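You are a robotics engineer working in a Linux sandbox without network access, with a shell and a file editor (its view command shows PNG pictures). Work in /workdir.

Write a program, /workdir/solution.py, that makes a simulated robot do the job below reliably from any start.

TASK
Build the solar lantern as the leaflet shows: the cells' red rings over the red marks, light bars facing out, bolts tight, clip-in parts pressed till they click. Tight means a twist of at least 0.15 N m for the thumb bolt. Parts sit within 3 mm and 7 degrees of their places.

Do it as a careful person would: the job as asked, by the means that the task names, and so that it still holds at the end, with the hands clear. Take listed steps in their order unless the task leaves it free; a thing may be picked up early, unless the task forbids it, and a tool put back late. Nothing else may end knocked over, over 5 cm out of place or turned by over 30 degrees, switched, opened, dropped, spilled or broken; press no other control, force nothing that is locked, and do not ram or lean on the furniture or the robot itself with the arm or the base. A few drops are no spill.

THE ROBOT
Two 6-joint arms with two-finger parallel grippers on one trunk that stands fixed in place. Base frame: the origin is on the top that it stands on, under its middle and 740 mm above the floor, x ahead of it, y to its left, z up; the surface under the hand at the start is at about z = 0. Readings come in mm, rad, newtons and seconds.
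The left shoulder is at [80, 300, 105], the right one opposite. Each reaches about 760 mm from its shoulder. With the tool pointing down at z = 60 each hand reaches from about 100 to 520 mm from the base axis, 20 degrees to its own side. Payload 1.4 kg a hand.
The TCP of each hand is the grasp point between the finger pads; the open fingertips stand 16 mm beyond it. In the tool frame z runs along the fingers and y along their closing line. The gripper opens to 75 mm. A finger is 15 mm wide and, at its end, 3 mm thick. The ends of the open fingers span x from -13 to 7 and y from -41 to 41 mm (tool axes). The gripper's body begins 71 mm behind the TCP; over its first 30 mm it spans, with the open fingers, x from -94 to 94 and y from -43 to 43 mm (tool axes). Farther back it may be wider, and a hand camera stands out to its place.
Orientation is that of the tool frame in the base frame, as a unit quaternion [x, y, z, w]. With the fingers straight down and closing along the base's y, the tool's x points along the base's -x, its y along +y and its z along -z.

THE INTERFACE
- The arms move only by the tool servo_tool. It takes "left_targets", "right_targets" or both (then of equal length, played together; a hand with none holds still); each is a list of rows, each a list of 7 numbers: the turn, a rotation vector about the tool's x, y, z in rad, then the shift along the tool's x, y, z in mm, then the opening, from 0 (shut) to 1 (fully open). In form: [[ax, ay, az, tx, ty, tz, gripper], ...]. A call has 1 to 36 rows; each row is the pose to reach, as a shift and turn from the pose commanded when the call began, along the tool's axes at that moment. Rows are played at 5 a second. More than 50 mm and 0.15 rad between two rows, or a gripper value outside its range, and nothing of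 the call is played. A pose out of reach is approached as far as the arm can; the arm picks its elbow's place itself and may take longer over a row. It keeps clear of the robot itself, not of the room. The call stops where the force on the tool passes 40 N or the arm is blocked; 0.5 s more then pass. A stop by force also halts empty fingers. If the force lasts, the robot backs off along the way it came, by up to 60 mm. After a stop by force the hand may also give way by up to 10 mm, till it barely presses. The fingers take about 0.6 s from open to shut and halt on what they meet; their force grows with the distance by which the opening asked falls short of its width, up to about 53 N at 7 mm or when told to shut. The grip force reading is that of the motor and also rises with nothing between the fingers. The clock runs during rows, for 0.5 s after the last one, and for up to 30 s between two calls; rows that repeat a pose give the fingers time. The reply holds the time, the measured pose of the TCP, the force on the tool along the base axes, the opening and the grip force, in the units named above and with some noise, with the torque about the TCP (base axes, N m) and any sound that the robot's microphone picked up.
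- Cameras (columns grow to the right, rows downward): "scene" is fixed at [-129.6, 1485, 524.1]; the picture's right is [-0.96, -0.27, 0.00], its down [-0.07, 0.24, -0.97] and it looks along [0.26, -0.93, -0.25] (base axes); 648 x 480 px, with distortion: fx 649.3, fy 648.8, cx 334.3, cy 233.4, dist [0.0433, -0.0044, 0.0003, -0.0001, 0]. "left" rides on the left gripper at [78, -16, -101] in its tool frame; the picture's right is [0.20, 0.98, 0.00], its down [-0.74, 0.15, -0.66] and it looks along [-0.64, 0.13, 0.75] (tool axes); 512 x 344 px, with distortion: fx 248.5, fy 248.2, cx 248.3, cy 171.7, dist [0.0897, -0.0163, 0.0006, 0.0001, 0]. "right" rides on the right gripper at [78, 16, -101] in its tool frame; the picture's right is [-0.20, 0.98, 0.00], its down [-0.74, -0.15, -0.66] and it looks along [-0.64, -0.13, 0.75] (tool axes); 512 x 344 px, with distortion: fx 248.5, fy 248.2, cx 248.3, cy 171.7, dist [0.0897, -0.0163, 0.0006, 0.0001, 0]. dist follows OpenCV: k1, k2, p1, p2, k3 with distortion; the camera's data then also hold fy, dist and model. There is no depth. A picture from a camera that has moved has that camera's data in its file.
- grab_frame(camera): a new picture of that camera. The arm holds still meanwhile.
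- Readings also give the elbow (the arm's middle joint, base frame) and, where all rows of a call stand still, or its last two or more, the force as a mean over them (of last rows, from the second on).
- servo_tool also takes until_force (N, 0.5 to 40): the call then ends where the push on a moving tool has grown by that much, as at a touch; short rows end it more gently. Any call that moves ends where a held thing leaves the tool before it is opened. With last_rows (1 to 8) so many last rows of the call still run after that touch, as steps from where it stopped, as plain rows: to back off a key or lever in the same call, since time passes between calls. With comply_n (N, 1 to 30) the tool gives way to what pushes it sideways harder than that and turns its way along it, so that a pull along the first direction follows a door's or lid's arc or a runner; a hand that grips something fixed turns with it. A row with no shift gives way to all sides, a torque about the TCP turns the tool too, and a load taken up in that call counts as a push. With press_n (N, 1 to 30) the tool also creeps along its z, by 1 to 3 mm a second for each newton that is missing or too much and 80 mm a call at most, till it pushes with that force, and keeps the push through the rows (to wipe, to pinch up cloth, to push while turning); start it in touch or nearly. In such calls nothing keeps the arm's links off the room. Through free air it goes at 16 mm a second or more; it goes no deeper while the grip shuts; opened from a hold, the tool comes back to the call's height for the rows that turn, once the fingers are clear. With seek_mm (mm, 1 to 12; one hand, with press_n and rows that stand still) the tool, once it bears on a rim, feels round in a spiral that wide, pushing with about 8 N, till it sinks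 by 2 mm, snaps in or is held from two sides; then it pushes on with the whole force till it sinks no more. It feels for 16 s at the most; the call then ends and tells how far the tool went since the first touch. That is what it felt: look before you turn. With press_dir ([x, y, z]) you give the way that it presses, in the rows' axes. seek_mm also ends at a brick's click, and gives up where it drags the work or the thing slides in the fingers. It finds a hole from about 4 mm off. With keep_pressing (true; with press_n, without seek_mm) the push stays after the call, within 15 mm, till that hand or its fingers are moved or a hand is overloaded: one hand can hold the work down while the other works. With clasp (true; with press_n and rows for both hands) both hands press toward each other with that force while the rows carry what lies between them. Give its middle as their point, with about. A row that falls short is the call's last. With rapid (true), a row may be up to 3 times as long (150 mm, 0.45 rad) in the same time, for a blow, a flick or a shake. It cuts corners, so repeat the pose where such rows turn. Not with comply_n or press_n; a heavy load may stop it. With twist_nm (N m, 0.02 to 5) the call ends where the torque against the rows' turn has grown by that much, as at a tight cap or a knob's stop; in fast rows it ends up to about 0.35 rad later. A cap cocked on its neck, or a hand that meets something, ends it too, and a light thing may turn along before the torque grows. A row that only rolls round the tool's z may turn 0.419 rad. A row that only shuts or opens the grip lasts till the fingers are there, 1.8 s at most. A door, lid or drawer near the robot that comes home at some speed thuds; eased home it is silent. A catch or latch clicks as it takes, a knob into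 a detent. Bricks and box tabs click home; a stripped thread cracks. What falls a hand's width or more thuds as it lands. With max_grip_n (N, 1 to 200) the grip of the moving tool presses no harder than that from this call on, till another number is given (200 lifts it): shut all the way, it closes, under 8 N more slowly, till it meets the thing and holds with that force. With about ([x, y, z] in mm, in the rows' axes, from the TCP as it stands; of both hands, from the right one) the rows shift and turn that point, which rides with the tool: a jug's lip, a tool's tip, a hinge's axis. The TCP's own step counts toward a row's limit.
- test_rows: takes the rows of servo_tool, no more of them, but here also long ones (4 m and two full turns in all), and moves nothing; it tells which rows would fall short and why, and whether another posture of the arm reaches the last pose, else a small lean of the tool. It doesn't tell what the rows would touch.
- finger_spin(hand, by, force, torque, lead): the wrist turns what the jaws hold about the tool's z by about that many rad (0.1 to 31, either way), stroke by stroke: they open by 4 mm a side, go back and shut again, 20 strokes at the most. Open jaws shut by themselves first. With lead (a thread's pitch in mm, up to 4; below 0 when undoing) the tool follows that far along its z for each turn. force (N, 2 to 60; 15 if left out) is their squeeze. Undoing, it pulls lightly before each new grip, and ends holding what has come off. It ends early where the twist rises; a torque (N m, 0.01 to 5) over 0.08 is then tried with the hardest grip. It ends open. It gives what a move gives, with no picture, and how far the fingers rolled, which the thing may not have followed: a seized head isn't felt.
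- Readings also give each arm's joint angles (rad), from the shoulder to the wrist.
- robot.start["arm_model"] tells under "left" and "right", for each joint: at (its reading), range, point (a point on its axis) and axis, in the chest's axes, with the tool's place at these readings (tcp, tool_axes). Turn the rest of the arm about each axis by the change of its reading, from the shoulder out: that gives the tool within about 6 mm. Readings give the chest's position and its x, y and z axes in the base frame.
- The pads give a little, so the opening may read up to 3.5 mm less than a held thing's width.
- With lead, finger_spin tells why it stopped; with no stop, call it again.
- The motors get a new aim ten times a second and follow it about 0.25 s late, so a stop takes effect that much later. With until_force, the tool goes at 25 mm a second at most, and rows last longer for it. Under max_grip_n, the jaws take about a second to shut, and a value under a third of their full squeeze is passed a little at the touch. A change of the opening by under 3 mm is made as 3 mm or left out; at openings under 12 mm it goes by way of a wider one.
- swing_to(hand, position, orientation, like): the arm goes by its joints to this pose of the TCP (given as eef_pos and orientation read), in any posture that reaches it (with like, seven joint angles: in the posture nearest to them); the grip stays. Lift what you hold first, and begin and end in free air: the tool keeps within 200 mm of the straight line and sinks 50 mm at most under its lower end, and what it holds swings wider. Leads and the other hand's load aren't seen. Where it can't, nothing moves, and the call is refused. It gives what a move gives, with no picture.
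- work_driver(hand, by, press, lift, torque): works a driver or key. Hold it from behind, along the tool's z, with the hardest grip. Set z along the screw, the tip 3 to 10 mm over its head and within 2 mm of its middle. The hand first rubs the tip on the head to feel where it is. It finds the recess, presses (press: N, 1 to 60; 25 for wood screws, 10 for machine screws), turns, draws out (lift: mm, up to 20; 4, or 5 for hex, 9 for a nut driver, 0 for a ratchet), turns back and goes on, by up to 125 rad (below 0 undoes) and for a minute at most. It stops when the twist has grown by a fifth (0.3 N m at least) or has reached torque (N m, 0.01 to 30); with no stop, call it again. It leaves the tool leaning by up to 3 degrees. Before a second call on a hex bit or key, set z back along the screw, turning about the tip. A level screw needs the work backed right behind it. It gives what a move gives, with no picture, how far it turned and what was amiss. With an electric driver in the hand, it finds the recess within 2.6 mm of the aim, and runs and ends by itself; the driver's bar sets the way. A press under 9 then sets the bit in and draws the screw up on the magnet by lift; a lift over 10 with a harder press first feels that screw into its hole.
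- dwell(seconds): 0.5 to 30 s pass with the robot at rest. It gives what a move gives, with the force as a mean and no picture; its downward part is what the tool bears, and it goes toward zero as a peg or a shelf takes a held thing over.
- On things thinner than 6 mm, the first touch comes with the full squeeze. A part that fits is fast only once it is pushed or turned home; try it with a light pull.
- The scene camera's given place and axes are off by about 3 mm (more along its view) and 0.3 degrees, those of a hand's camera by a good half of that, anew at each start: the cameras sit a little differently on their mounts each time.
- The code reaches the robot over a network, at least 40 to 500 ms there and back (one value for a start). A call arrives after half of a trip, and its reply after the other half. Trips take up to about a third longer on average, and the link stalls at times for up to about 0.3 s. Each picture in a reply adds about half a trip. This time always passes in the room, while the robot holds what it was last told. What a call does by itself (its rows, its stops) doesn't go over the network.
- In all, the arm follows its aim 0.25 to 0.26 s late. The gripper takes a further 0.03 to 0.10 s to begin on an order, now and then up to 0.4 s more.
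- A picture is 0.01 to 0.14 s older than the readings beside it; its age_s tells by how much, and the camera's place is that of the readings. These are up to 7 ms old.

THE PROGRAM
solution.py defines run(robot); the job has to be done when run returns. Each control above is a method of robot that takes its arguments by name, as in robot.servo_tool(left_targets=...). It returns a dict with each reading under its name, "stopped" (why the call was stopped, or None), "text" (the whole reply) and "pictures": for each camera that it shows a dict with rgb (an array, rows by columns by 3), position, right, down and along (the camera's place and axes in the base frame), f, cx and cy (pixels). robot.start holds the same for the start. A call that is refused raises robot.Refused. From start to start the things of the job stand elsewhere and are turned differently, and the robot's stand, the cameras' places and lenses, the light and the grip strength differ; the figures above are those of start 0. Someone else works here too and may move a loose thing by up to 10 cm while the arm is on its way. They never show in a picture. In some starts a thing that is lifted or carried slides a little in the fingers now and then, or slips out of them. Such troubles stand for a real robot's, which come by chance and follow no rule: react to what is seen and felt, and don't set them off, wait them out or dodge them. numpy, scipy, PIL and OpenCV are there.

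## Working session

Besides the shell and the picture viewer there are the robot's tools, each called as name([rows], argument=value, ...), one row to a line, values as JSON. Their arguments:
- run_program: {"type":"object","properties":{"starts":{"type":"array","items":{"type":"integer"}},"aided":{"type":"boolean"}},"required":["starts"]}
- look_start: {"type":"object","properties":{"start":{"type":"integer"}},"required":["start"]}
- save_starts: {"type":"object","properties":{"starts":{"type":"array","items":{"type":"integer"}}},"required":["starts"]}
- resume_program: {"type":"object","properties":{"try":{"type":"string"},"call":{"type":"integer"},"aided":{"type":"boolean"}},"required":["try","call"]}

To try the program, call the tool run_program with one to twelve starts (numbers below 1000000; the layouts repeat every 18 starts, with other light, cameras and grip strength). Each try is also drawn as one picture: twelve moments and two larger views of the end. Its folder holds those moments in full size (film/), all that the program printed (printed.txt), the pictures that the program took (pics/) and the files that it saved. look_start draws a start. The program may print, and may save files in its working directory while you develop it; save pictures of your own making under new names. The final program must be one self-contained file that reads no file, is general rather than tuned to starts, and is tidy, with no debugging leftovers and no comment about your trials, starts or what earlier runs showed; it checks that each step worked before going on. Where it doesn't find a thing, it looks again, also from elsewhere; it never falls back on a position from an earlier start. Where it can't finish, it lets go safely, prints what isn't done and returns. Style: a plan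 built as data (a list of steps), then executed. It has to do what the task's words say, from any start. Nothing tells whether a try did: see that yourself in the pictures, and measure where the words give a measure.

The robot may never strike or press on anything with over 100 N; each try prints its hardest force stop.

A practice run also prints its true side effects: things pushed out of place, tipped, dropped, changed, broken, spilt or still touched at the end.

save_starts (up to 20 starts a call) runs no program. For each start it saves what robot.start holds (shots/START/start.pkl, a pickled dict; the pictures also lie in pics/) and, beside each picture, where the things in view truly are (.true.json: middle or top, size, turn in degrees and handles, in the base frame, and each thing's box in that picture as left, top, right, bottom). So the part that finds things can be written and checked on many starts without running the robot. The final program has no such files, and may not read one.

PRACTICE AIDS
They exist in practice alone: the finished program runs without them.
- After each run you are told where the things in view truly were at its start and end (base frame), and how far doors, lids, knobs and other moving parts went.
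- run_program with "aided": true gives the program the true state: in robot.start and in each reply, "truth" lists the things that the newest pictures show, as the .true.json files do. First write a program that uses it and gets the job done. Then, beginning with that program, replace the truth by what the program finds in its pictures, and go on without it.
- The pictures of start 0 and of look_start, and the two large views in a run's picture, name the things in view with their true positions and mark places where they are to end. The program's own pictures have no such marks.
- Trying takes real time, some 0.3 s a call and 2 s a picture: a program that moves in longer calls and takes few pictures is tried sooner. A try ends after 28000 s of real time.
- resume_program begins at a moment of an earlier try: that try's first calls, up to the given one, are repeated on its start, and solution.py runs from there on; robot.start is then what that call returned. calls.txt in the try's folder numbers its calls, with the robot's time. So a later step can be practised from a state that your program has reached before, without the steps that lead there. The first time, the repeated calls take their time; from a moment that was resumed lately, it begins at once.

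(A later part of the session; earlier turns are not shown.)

View /tmp/a.png

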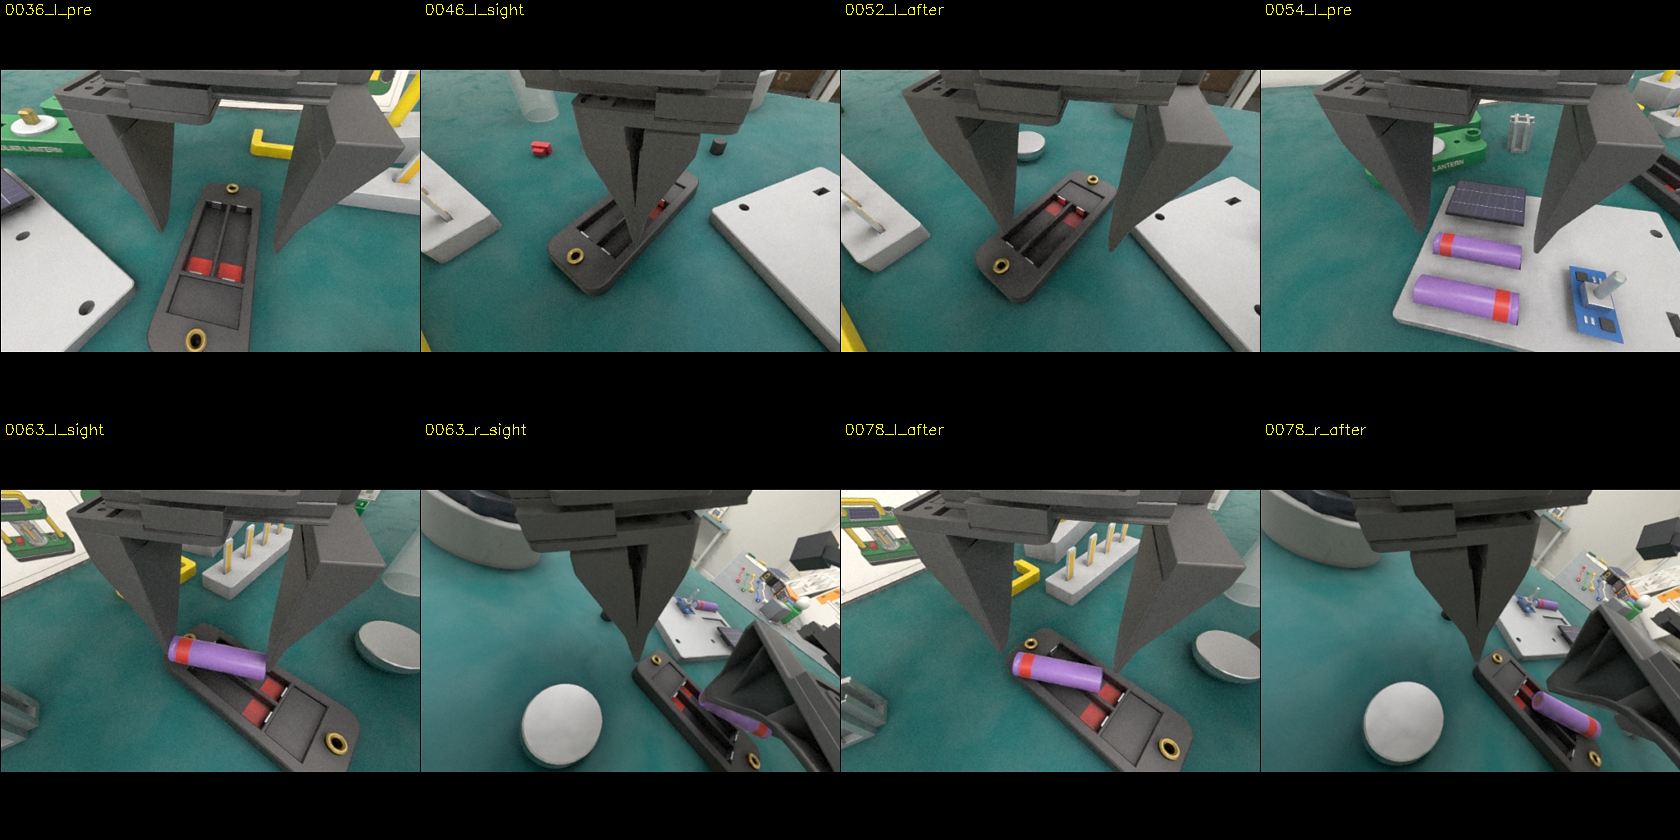

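```bash
cd /workdir; ls; wc -l src/* dev/*
```

```text
__pycache__
dev
pics
runs
shots
solution.py
src
start0
      105 src/10_geom.py
      229 src/20_solids.py
      264 src/30_vision.py
      108 src/35_parts.py
       97 src/40_kinematics.py
      125 src/45_belief.py
      179 src/50_arm.py
      227 src/55_eyes.py
       69 src/57_clutter.py
      164 src/60_room.py
      231 src/65_grasps.py
      134 src/70_bench.py
       96 src/75_hands.py
       24 src/78_sites.py
       22 src/80_plan.py
      165 src/85_build.py
       58 dev/all.py
   296818 dev/b5.pkl
       25 dev/base0.py
       54 dev/dbg.py
        7 dev/ed.py
       41 dev/m1.py
        7 dev/mk.sh
       20 dev/ov.py
       16 dev/rec.py
       19 dev/sheet.py
       38 dev/t_find.py
       25 dev/t_plan.py
       13 dev/t_site.py
      132 dev/tools.py
      100 dev/x_base.py
       22 dev/x_land.py
       10 dev/x_run.py
       16 dev/x_survey.py
   299660 total
```

```bash
cd /workdir; cat src/10* src/20* src/35*
```

```text
import copy
import functools
import itertools
import re
from collections import namedtuple

import cv2
import numpy as np
from scipy.linalg import block_diag
from scipy.ndimage import distance_transform_edt, gaussian_filter1d, map_coordinates
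from scipy.sparse.csgraph import dijkstra
from scipy.spatial import ConvexHull
from scipy.spatial.transform import Rotation

# ---------------------------------------------------------------- geometry
# Lengths are in mm. Poses are 4 x 4 matrices. Twists are (shift, turn in rad).

DEG = np.pi / 180
EX, EY, EZ = np.eye(3)


def turn(vector):
    return cv2.Rodrigues(np.asarray(vector, float))[0]


def turn_of(rotation):
    return Rotation.from_matrix(rotation).as_rotvec()


def pose(rotation=None, at=(0, 0, 0)):
    out = np.eye(4)
    if rotation is not None:
        out[:3, :3] = rotation
    out[:3, 3] = at
    return out


def shift(x=0.0, y=0.0, z=0.0):
    return pose(at=(x, y, z))


def rot_x(degrees):
    return pose(turn(EX * degrees * DEG))


def rot_y(degrees):
    return pose(turn(EY * degrees * DEG))


def rot_z(degrees):
    return pose(turn(EZ * degrees * DEG))


def inv(m):
    return pose(m[:3, :3].T, -m[:3, :3].T @ m[:3, 3])


def apply(m, points):
    return np.asarray(points, float) @ m[:3, :3].T + m[:3, 3]


def carried(poses, balls):
    """Balls (x, y, z, radius) as each of the poses carries them."""
    balls = np.asarray(balls, float)
    points = balls[..., :3] @ np.swapaxes(poses[..., :3, :3], -1, -2) + poses[..., None, :3, 3]
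    return np.concatenate([points, np.broadcast_to(balls[..., 3:], points.shape[:-1] + (1,))], -1)


def step_of(twist):
    return pose(turn(twist[3:]), twist[:3])


def twist_of(m):
    return np.r_[m[:3, 3], turn_of(m[:3, :3])]


def adjoint(m):
    """Maps a twist in the frame m to the frame that m is given in."""
    out = np.zeros((6, 6))
    out[:3, :3] = out[3:, 3:] = m[:3, :3]
    out[:3, 3:] = np.cross(m[:3, 3], m[:3, :3].T).T
    return out


def blend(a, b, share):
    step = turn_of(a[:3, :3].T @ b[:3, :3]) * share
    return pose(a[:3, :3] @ turn(step), a[:3, 3] + share * (b[:3, 3] - a[:3, 3]))


def norm(vectors):
    return np.linalg.norm(vectors, axis=-1)


def unit(vectors):
    return vectors / np.maximum(norm(vectors), 1e-9)[..., None]


def yaw_of(m):
    return np.arctan2(m[1, 0], m[0, 0]) / DEG


def wrap(degrees):
    return (degrees + 180) % 360 - 180


# ---------------------------------------------------------------- solids

COLOURS = {
    'table': (40, 98, 93), 'finger': (58, 58, 58), 'black': (62, 58, 58), 'dark': (18, 18, 18),
    'green': (65, 165, 85), 'white': (225, 225, 225), 'brass': (190, 160, 85), 'red': (215, 65, 68),
    'purple': (165, 105, 210), 'blue': (45, 105, 200), 'steel': (185, 187, 182), 'yellow': (230, 203, 58),
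    'grey': (170, 170, 170), 'tray': (215, 215, 215), 'navy': (62, 58, 92), 'copper': (215, 120, 60),
    'amber': (215, 165, 50), 'glass': (160, 168, 163), 'alloy': (195, 195, 188),
}
SHINY = {'steel': (0.36, 0.6, 0.58), 'glass': (0.57, 0.69, 0.69), 'alloy': (0.37, 0.46, 0.46),
         'yellow': (0.72, 0.68, 0.45)}


class Prism:
    """A box with rounded upright edges; with the full radius it is a cylinder. Holes are prisms too."""

    def __init__(self, paint, length, width, z0, z1, radius=0.0, x=0.0, y=0.0, frame=None, holes=(), light=1.0):
        self.half = np.array([length / 2, width / 2, (z1 - z0) / 2])
        self.radius = radius
        self.frame = (np.eye(4) if frame is None else frame) @ shift(x, y, (z0 + z1) / 2)
        self.back = inv(self.frame)
        self.holes = list(holes)
        self.colour = np.array(COLOURS[paint]) * light
        self.side_light = np.array(SHINY.get(paint, (0.56, 0.58, 0.58)))

    def span(self, origin, rays):
        """Where each ray enters and leaves."""
        o, d = apply(self.back, origin), rays @ self.back[:3, :3].T
        d = np.where(np.abs(d) < 1e-9, 1e-9, d)

        def slab(axis, half):
            middle, reach = -o[axis] / d[:, axis], half / np.abs(d[:, axis])
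            return middle - reach, middle + reach

        def box(hx, hy):
            (a, b), (c, e) = slab(0, hx), slab(1, hy)
            near, far = np.maximum(a, c), np.minimum(b, e)
            return np.where(near < far, near, np.inf), np.where(near < far, far, -np.inf)

        def disc(cx, cy):
            a = d[:, 0] ** 2 + d[:, 1] ** 2
            middle = -((o[0] - cx) * d[:, 0] + (o[1] - cy) * d[:, 1]) / a
            square = middle ** 2 - ((o[0] - cx) ** 2 + (o[1] - cy) ** 2 - self.radius ** 2) / a
            reach = np.where(square > 0, np.sqrt(np.abs(square)), -np.inf)
            return middle - reach, middle + reach

        (hx, hy, hz), r = self.half, self.radius
        if r == 0:
            pieces = [box(hx, hy)]
        elif max(hx, hy) - r < 1e-6:
            pieces = [disc(0, 0)]
        else:
            pieces = [box(hx, hy - r), box(hx - r, hy)]
            pieces += [disc(a * (hx - r), b * (hy - r)) for a in (-1, 1) for b in (-1, 1)]
        near, far = slab(2, hz)
        return (np.maximum(near, np.min([p[0] for p in pieces], 0)),
                np.minimum(far, np.max([p[1] for p in pieces], 0)))

    def distance(self, points):
        over = np.abs(apply(self.back, points)) - self.half + (self.radius, self.radius, 0)
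        flat = norm(np.maximum(over[:, :2], 0)) + np.minimum(over[:, :2].max(1), 0) - self.radius
        both = np.c_[flat, over[:, 2]]
        return norm(np.maximum(both, 0)) + np.minimum(both.max(1), 0)

    def normal(self, points):
        local = apply(self.back, points)
        over = np.abs(local) - self.half + (self.radius, self.radius, 0)
        side = np.maximum(over[:, :2], 0) if self.radius else over[:, :2] >= over[:, 1::-1]
        out = np.c_[unit(side * 1.0), np.zeros(len(local))]
        out[over[:, 2] > -1e-4] = EZ
        return (out * np.sign(local)) @ self.frame[:3, :3].T

    def edge_marks(self, eye, pitch):
        """Points on the rims and upright outlines: corner shares (3), rounding normal (2), tangent (3), edge."""
        (hx, hy, hz), r = self.half, self.radius
        eye = apply(self.back, eye)
        lines = []

        def spread(length):
            count = max(1, int(length / pitch))
            return (np.arange(count) + 0.5) / count * 2 - 1

        def add(*columns):
            lines.append(np.column_stack(np.broadcast_arrays(*columns, len(lines))))

        for end in (-1, 1):
            for side in (-1, 1):
                if hx - r > 0.5:
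                    add(spread(2 * (hx - r)) * (1 - 0.5 / hx), side, end, 0, side, 1, 0, 0)
                if hy - r > 0.5:
                    add(side, spread(2 * (hy - r)) * (1 - 0.5 / hy), end, side, 0, 0, 1, 0)
        for a, b in itertools.product((-1, 1), repeat=2):
            if r == 0:
                add(a, b, spread(2 * hz), 0, 0, 0, 0, 1)
                continue
            angle = (spread(r * np.pi / 2) + 1) * np.pi / 4
            nx, ny = a * np.cos(angle), b * np.sin(angle)
            for end in (-1, 1):
                add(a, b, end, nx, ny, -ny, nx, 0)
            toward = eye[:2] - (a * (hx - r), b * (hy - r))
            for way in (-1, 1):
                angle = np.arctan2(toward[1], toward[0]) + way * np.arccos(min(1.0, r / max(norm(toward), 1e-6)))
                if np.cos(angle) * a >= 0 and np.sin(angle) * b >= 0:
                    add(a, b, spread(2 * hz), np.cos(angle), np.sin(angle), 0, 0, 1)
        return np.vstack(lines)

    def points_at(self, marks):
        local = marks[:, :3] * (self.half - (self.radius, self.radius, 0))
        local[:, :2] += marks[:, 3:5] * self.radius
        return apply(self.frame, local)

    def moved(self, place):
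        twin = copy.copy(self)
        twin.frame = place @ self.frame
        twin.back = inv(twin.frame)
        twin.holes = [hole.moved(place) for hole in self.holes]
        return twin

    def corners(self):
        signs = np.array(list(itertools.product((-1, 1), repeat=3)))
        return apply(self.frame, signs * self.half)


def rod(paint, diameter, z0, z1, **more):
    return Prism(paint, diameter, diameter, z0, z1, diameter / 2, **more)


class Hull:
    """A convex solid through given points; it only hides what lies behind it."""

    holes = ()

    def __init__(self, paint, points):
        self.points = np.array(points, float)
        self.planes = np.unique(np.round(ConvexHull(self.points).equations, 6), axis=0)
        self.colour = np.array(COLOURS[paint], float)
        self.side_light = np.full(3, 0.8)

    def span(self, origin, rays):
        slope = rays @ self.planes[:, :3].T
        cross = -(self.planes[:, :3] @ origin + self.planes[:, 3]) / np.where(np.abs(slope) < 1e-9, 1e-9, slope)
        return np.where(slope < 0, cross, -np.inf).max(1), np.where(slope >= 0, cross, np.inf).min(1)

    def distance(self, points):
        return (points @ self.planes[:, :3].T + self.planes[:, 3]).max(1)

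    def normal(self, points):
        return self.planes[(points @ self.planes[:, :3].T + self.planes[:, 3]).argmax(1), :3]

    def corners(self):
        return self.points


class Shape:
    """A rigid union of solids."""

    def __init__(self, *solids):
        self.solids = solids
        self.pieces = [piece for solid in solids for piece in (solid, *solid.holes)]
        corners = np.vstack([solid.corners() for solid in solids])
        self.low, self.high = corners.min(0), corners.max(0)
        self.middle = (self.low + self.high) / 2
        self.box = Prism('dark', *(self.high - self.low)[:2], self.low[2], self.high[2], 0, *self.middle[:2])
        self.reach = norm(self.high - self.middle)

    def cast(self, origin, rays):
        """Depth, piece and normal of the first hit of each ray."""
        depth, piece = np.full(len(rays), np.inf), np.full(len(rays), -1)
        near, far = self.box.span(origin, rays)
        inside = np.flatnonzero((near < far) & (far > 0))
        for solid in self.solids if len(inside) else ():
            near, far = solid.span(origin, rays[inside])
            met = (near < far) & (near > 0) & (near < depth[inside])
            if not met.any():
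                continue
            rows, near, far = inside[met], near[met], far[met]
            first = self.pieces.index(solid)
            which = np.full(len(rows), first)
            gaps = [hole.span(origin, rays[rows]) for hole in solid.holes]
            for number, (start, end) in 2 * list(enumerate(gaps)):
                through = (start <= near + 1e-3) & (end > near)
                near, which = np.where(through, end, near), np.where(through, first + 1 + number, which)
            hit = (near < far - 1e-3) & (near < depth[rows])
            depth[rows[hit]], piece[rows[hit]] = near[hit], which[hit]
        normal = np.zeros((len(rays), 3))
        for number in np.unique(piece[piece >= 0]):
            rows = piece == number
            face = self.pieces[number].normal(origin + rays[rows] * depth[rows, None])
            normal[rows] = -face * np.sign((face * rays[rows]).sum(1))[:, None]
        return depth, piece, normal

    def distance(self, points):
        return np.min([np.max([solid.distance(points), *[-hole.distance(points) for hole in solid.holes]], 0)
                       for solid in self.solids], 0)

    def skin(self):
        """Points along the solids' edges, about 6 mm apart."""
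        points = np.vstack([solid.points_at(solid.edge_marks(eye, 3.0)) for solid in self.solids
                            for eye in 1000 * np.eye(3)])
        points = points[self.distance(points) < 0.1]
        return points[np.unique(np.rint(points / 6), axis=0, return_index=True)[1]]

    def floor(self, rotation):
        """How far the lowest point lies under the origin when the shape is turned so."""
        points = np.vstack([solid.points_at(solid.edge_marks(1000 * EZ, 1.0)) for solid in self.solids])
        return -(points[self.distance(points) < 0.1] @ rotation[2, :3]).min()


def trace(scene, origin, rays):
    """Depth, colour and owner (-1: the bench) that rays meet in a list of (shape, pose)."""
    depth = np.where(rays[:, 2] < -1e-3, -origin[2] / np.minimum(rays[:, 2], -1e-3), 3000.0)
    colour = np.tile(np.array(COLOURS['table'], float), (len(rays), 1))
    owner = np.full(len(rays), -1)
    for number, (shape, place) in enumerate(scene):
        toward = apply(place, shape.middle) - origin
        rows = np.flatnonzero(toward @ toward - np.maximum(rays @ toward, 0) ** 2 < shape.reach ** 2)
        if not len(rows):
            continue
        found, piece, normal = shape.cast(apply(inv(place), origin), rays[rows] @ place[:3, :3])
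        hit = np.isfinite(found) & ((found < depth[rows]) | (owner[rows] < 0))
        rows, piece = rows[hit], piece[hit]
        up = np.clip(normal[hit] @ place[2, :3], -0.4, 1)[:, None]
        base = np.array([p.colour for p in shape.pieces])[piece]
        side = np.array([p.side_light for p in shape.pieces])[piece]
        depth[rows], colour[rows], owner[rows] = found[hit], base * (side + (1 - side) * up), number
    return depth, colour, owner


# ---------------------------------------------------------------- the kit

def foot_shape(marks=()):
    """The foot; marks are the x and y of its red marks."""
    pockets = [Prism('black', 67.6, 19.1, 5.7, 20, x=CELL_X, y=y, light=0.75) for y in CELL_YS]
    pockets.append(Prism('black', 23.6, 41.6, 12.2, 20, x=38, light=0.85))
    return Shape(
        Prism('black', 140, 56, 0, 15, 12.2, holes=pockets),
        *[rod('brass', 11, 15, 20, x=x, holes=[rod('dark', 6, 10, 25, x=x)]) for x in BOLT_XS],
        *[Prism('steel', 1, 8, 5.7, 15.2, x=CELL_X + end, y=y) for y in CELL_YS for end in (-33.5, 33.5)],
        *[Prism('red', 13.5, 16.3, 1, 5.9, x=x, y=y) for x, y in marks])


def deck_shape():
    holes = [Prism('grey', 5.8, 13.4, 13.5, 30, x=-38, light=0.4), rod('dark', 7.4, -1, 30, x=38)]
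    holes += [rod('green', 5.8, -1, 30, x=x, light=0.25) for x in BOLT_XS]
    return Shape(
        Prism('green', 140, 56, 0, 20.4, 12.4, holes=holes),
        rod('white', 42.3, 20.4, 24.7), Prism('brass', 9.7, 9.7, 24.7, 39),
        *[rod('green', 19, 20.4, 28.1, x=x, holes=[rod('green', 14.6, 10, 40, x=x, light=0.6)]) for x in BOLT_XS])


def core_shape():
    slots = [Prism('alloy', 18.4, 5.6, 0, 38, y=11.9, frame=rot_z(side),
                   holes=[Prism('alloy', 15.1, 3.9, 2, 39, y=11.05, frame=rot_z(side), light=0.8),
                          Prism('alloy', 8.7, 6, 2, 39, y=15, frame=rot_z(side), light=0.8)])
             for side in range(0, 360, 90)]
    return Shape(Prism('alloy', 18.3, 18.3, 0, 38, holes=[Prism('dark', 10.3, 10.3, -1, 39, light=3)]), *slots)


def roof_shape():
    holes = [Prism('green', 67.4, 45.1, 14.4, 20, light=0.85)]
    holes += [rod('green', 7.7, -1, 20, x=x, light=0.25) for x in (-42, 42)]
    holes += [rod('green', 6, -1, 20, x=x, light=0.25) for x in BOLT_XS]
    return Shape(Prism('green', 140, 56, 0, 16, 12, holes=holes),
                 *[Prism('copper', 6.5, 8.5, 13, 14.5, x=x) for x in (-22, 22)])


def handle_shape():
    flat = rot_x(90)
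    gaps = [Prism('yellow', 71.6, 50.3, -20, 20, 2, y=5.15, frame=flat), Prism('yellow', 120, 30, -30, 0)]
    return Shape(Prism('yellow', 94.4, 59.8, -6.1, 6.1, 8.2, y=9.9, frame=flat, holes=gaps),
                 *[rod('yellow', 7, -7.6, 0, x=x) for x in (-42, 42)])


def tray_shape():
    holes = [Prism('dark', 67.8, 18.7, 7, 20, x=-52.3, y=y, light=3) for y in (-44.6, -8.4)]
    holes += [rod('dark', 7.8, 3, 20, x=x, y=38.5, light=3) for x in (2.3, 86.3)]
    holes.append(Prism('dark', 6, 13.5, 3, 20, x=72.5, y=-31.8, light=3))
    return Shape(Prism('tray', 192.6, 128.5, 0, 12.6, 4, holes=holes))


CELL_X, CELL_YS, MARK_OFFSET, BOLT_XS = -10.2, (-11.1, 11.1), 24.6, (-60, 60)
SHAPES = {
    'foot': foot_shape(),
    'cell': Shape(rod('purple', 18.4, -32.5, 32.5, frame=rot_y(90)), rod('red', 18.5, 18.2, 27, frame=rot_y(90))),
    'board': Shape(Prism('blue', 22, 40, 0, 2), Prism('steel', 13, 13, 2, 10, light=1.15), rod('steel', 5.9, 10, 34),
                   *[Prism('black', 7, 7, 2, 3.3, x=-4 * side, y=13 * side) for side in (-1, 1)]),
    'deck': deck_shape(),
    'stopper': Shape(Prism('red', 12, 20, 5.8, 14), Prism('red', 5.6, 12.8, 0, 5.8)),
    'knob': Shape(rod('black', 15.4, 0, 15)),
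    'core': core_shape(),
    'bar': Shape(Prism('steel', 12, 3, 0, 52), Prism('amber', 7.2, 0.2, 3, 48.3, y=-1.5)),
    'globe': Shape(rod('glass', 49.2, 0, 74, holes=[rod('glass', 43.4, -1, 75)])),
    'disc': Shape(rod('steel', 49, 9, 17), rod('steel', 38, 0, 9)),
    'pillar': Shape(rod('yellow', 14, 0, 88, holes=[rod('yellow', 6, -1, 90, light=0.3)])),
    'roof': roof_shape(),
    'bolt': Shape(rod('black', 21.3, 127.8, 140), rod('steel', 4.9, 0, 127.8, light=0.8)),
    'panel': Shape(Prism('navy', 66, 44, 0, 3.8)),
    'handle': handle_shape(),
    'tray': tray_shape(),
    'bar rack': Shape(Prism('grey', 170.4, 44, 0, 17.6, 3)),
    'pillar rack': Shape(Prism('grey', 192.6, 56, 0, 31.6, 3)),
}

SEATS = {  # where the parts are kept in their holders
    'tray': [('cell', shift(-52.3, -44.8, 16.4)), ('cell', shift(-52.3, -8.6, 16.4) @ rot_z(180)),
             ('board', shift(24, -32, 20.4)), ('panel', shift(-52.3, 38.4, 20))],
    'bar rack': [('bar', shift(x, 0, 3)) for x in (-63, -21, 21, 63)],
    'pillar rack': [('pillar', shift(-75, 0, 10)), ('pillar', shift(-27, 0, 10)),
                    ('bolt', shift(24, 0, 4)), ('bolt', shift(76, 0, 4))],
}
SPARE_SEATS = {'handle': shift(44.3, 38.5, 12.6), 'stopper': shift(72.5, -31.8, 6.8)}  # in the tray
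UPRIGHT, OVER, ON_SIDE, ON_END = np.eye(4), rot_x(180), rot_x(90), rot_y(90)

# How a kind is found: its telling colour, the place and area (mm2) of that colour, in how many turns about z
# it looks the same (0: it is round), and the ways in which it can lie on the bench, the usual one first.
Looks = namedtuple('Looks', 'paint spot area turns rests')
LOOKS = {
    'deck': Looks('green', (0, 0, 15), 6500, 1, [UPRIGHT, OVER]),
    'foot': Looks('black', (0, 0, 12), 6500, 1, [UPRIGHT]),
    'roof': Looks('green', (0, 0, 12), 7000, 2, [UPRIGHT, OVER]),
    'tray': Looks('purple', (-52.3, -26.7, 18), 900, 1, [UPRIGHT]),
    'pillar rack': Looks('yellow', (-51, 0, 65), 750, 1, [UPRIGHT]),
    'bar rack': Looks('grey', (0, 0, 14), 6000, 1, [UPRIGHT]),
    'handle': Looks('yellow', (0, 0, 26), 2000, 2, [ON_SIDE]),
    'disc': Looks('grey', (0, 0, 16), 1500, 0, [UPRIGHT, OVER]),
    'globe': Looks('glass', (0, 0, 37), 2500, 0, [UPRIGHT, ON_END]),
    'core': Looks('grey', (0, 0, 28), 350, 4, [UPRIGHT, ON_END]),
    'stopper': Looks('red', (0, 0, 8), 300, 2, [ON_END, OVER, UPRIGHT, ON_SIDE]),
    'knob': Looks('black', (0, 0, 8), 260, 0, [UPRIGHT, ON_END]),
    'cell': Looks('purple', (-7, 0, 0), 900, 1, [UPRIGHT]),
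    'board': Looks('blue', (0, 0, 2), 400, 2, [UPRIGHT]),
    'bar': Looks('yellow', (0, 0, 26), 300, 1, [rot_x(-90), ON_SIDE]),
    'pillar': Looks('yellow', (0, 0, 44), 1100, 0, [ON_END, UPRIGHT]),
    'bolt': Looks('black', (0, 0, 134), 330, 0, [rot_y(86.3)]),
    'panel': Looks('navy', (0, 0, 3), 2200, 2, [UPRIGHT]),
}
```

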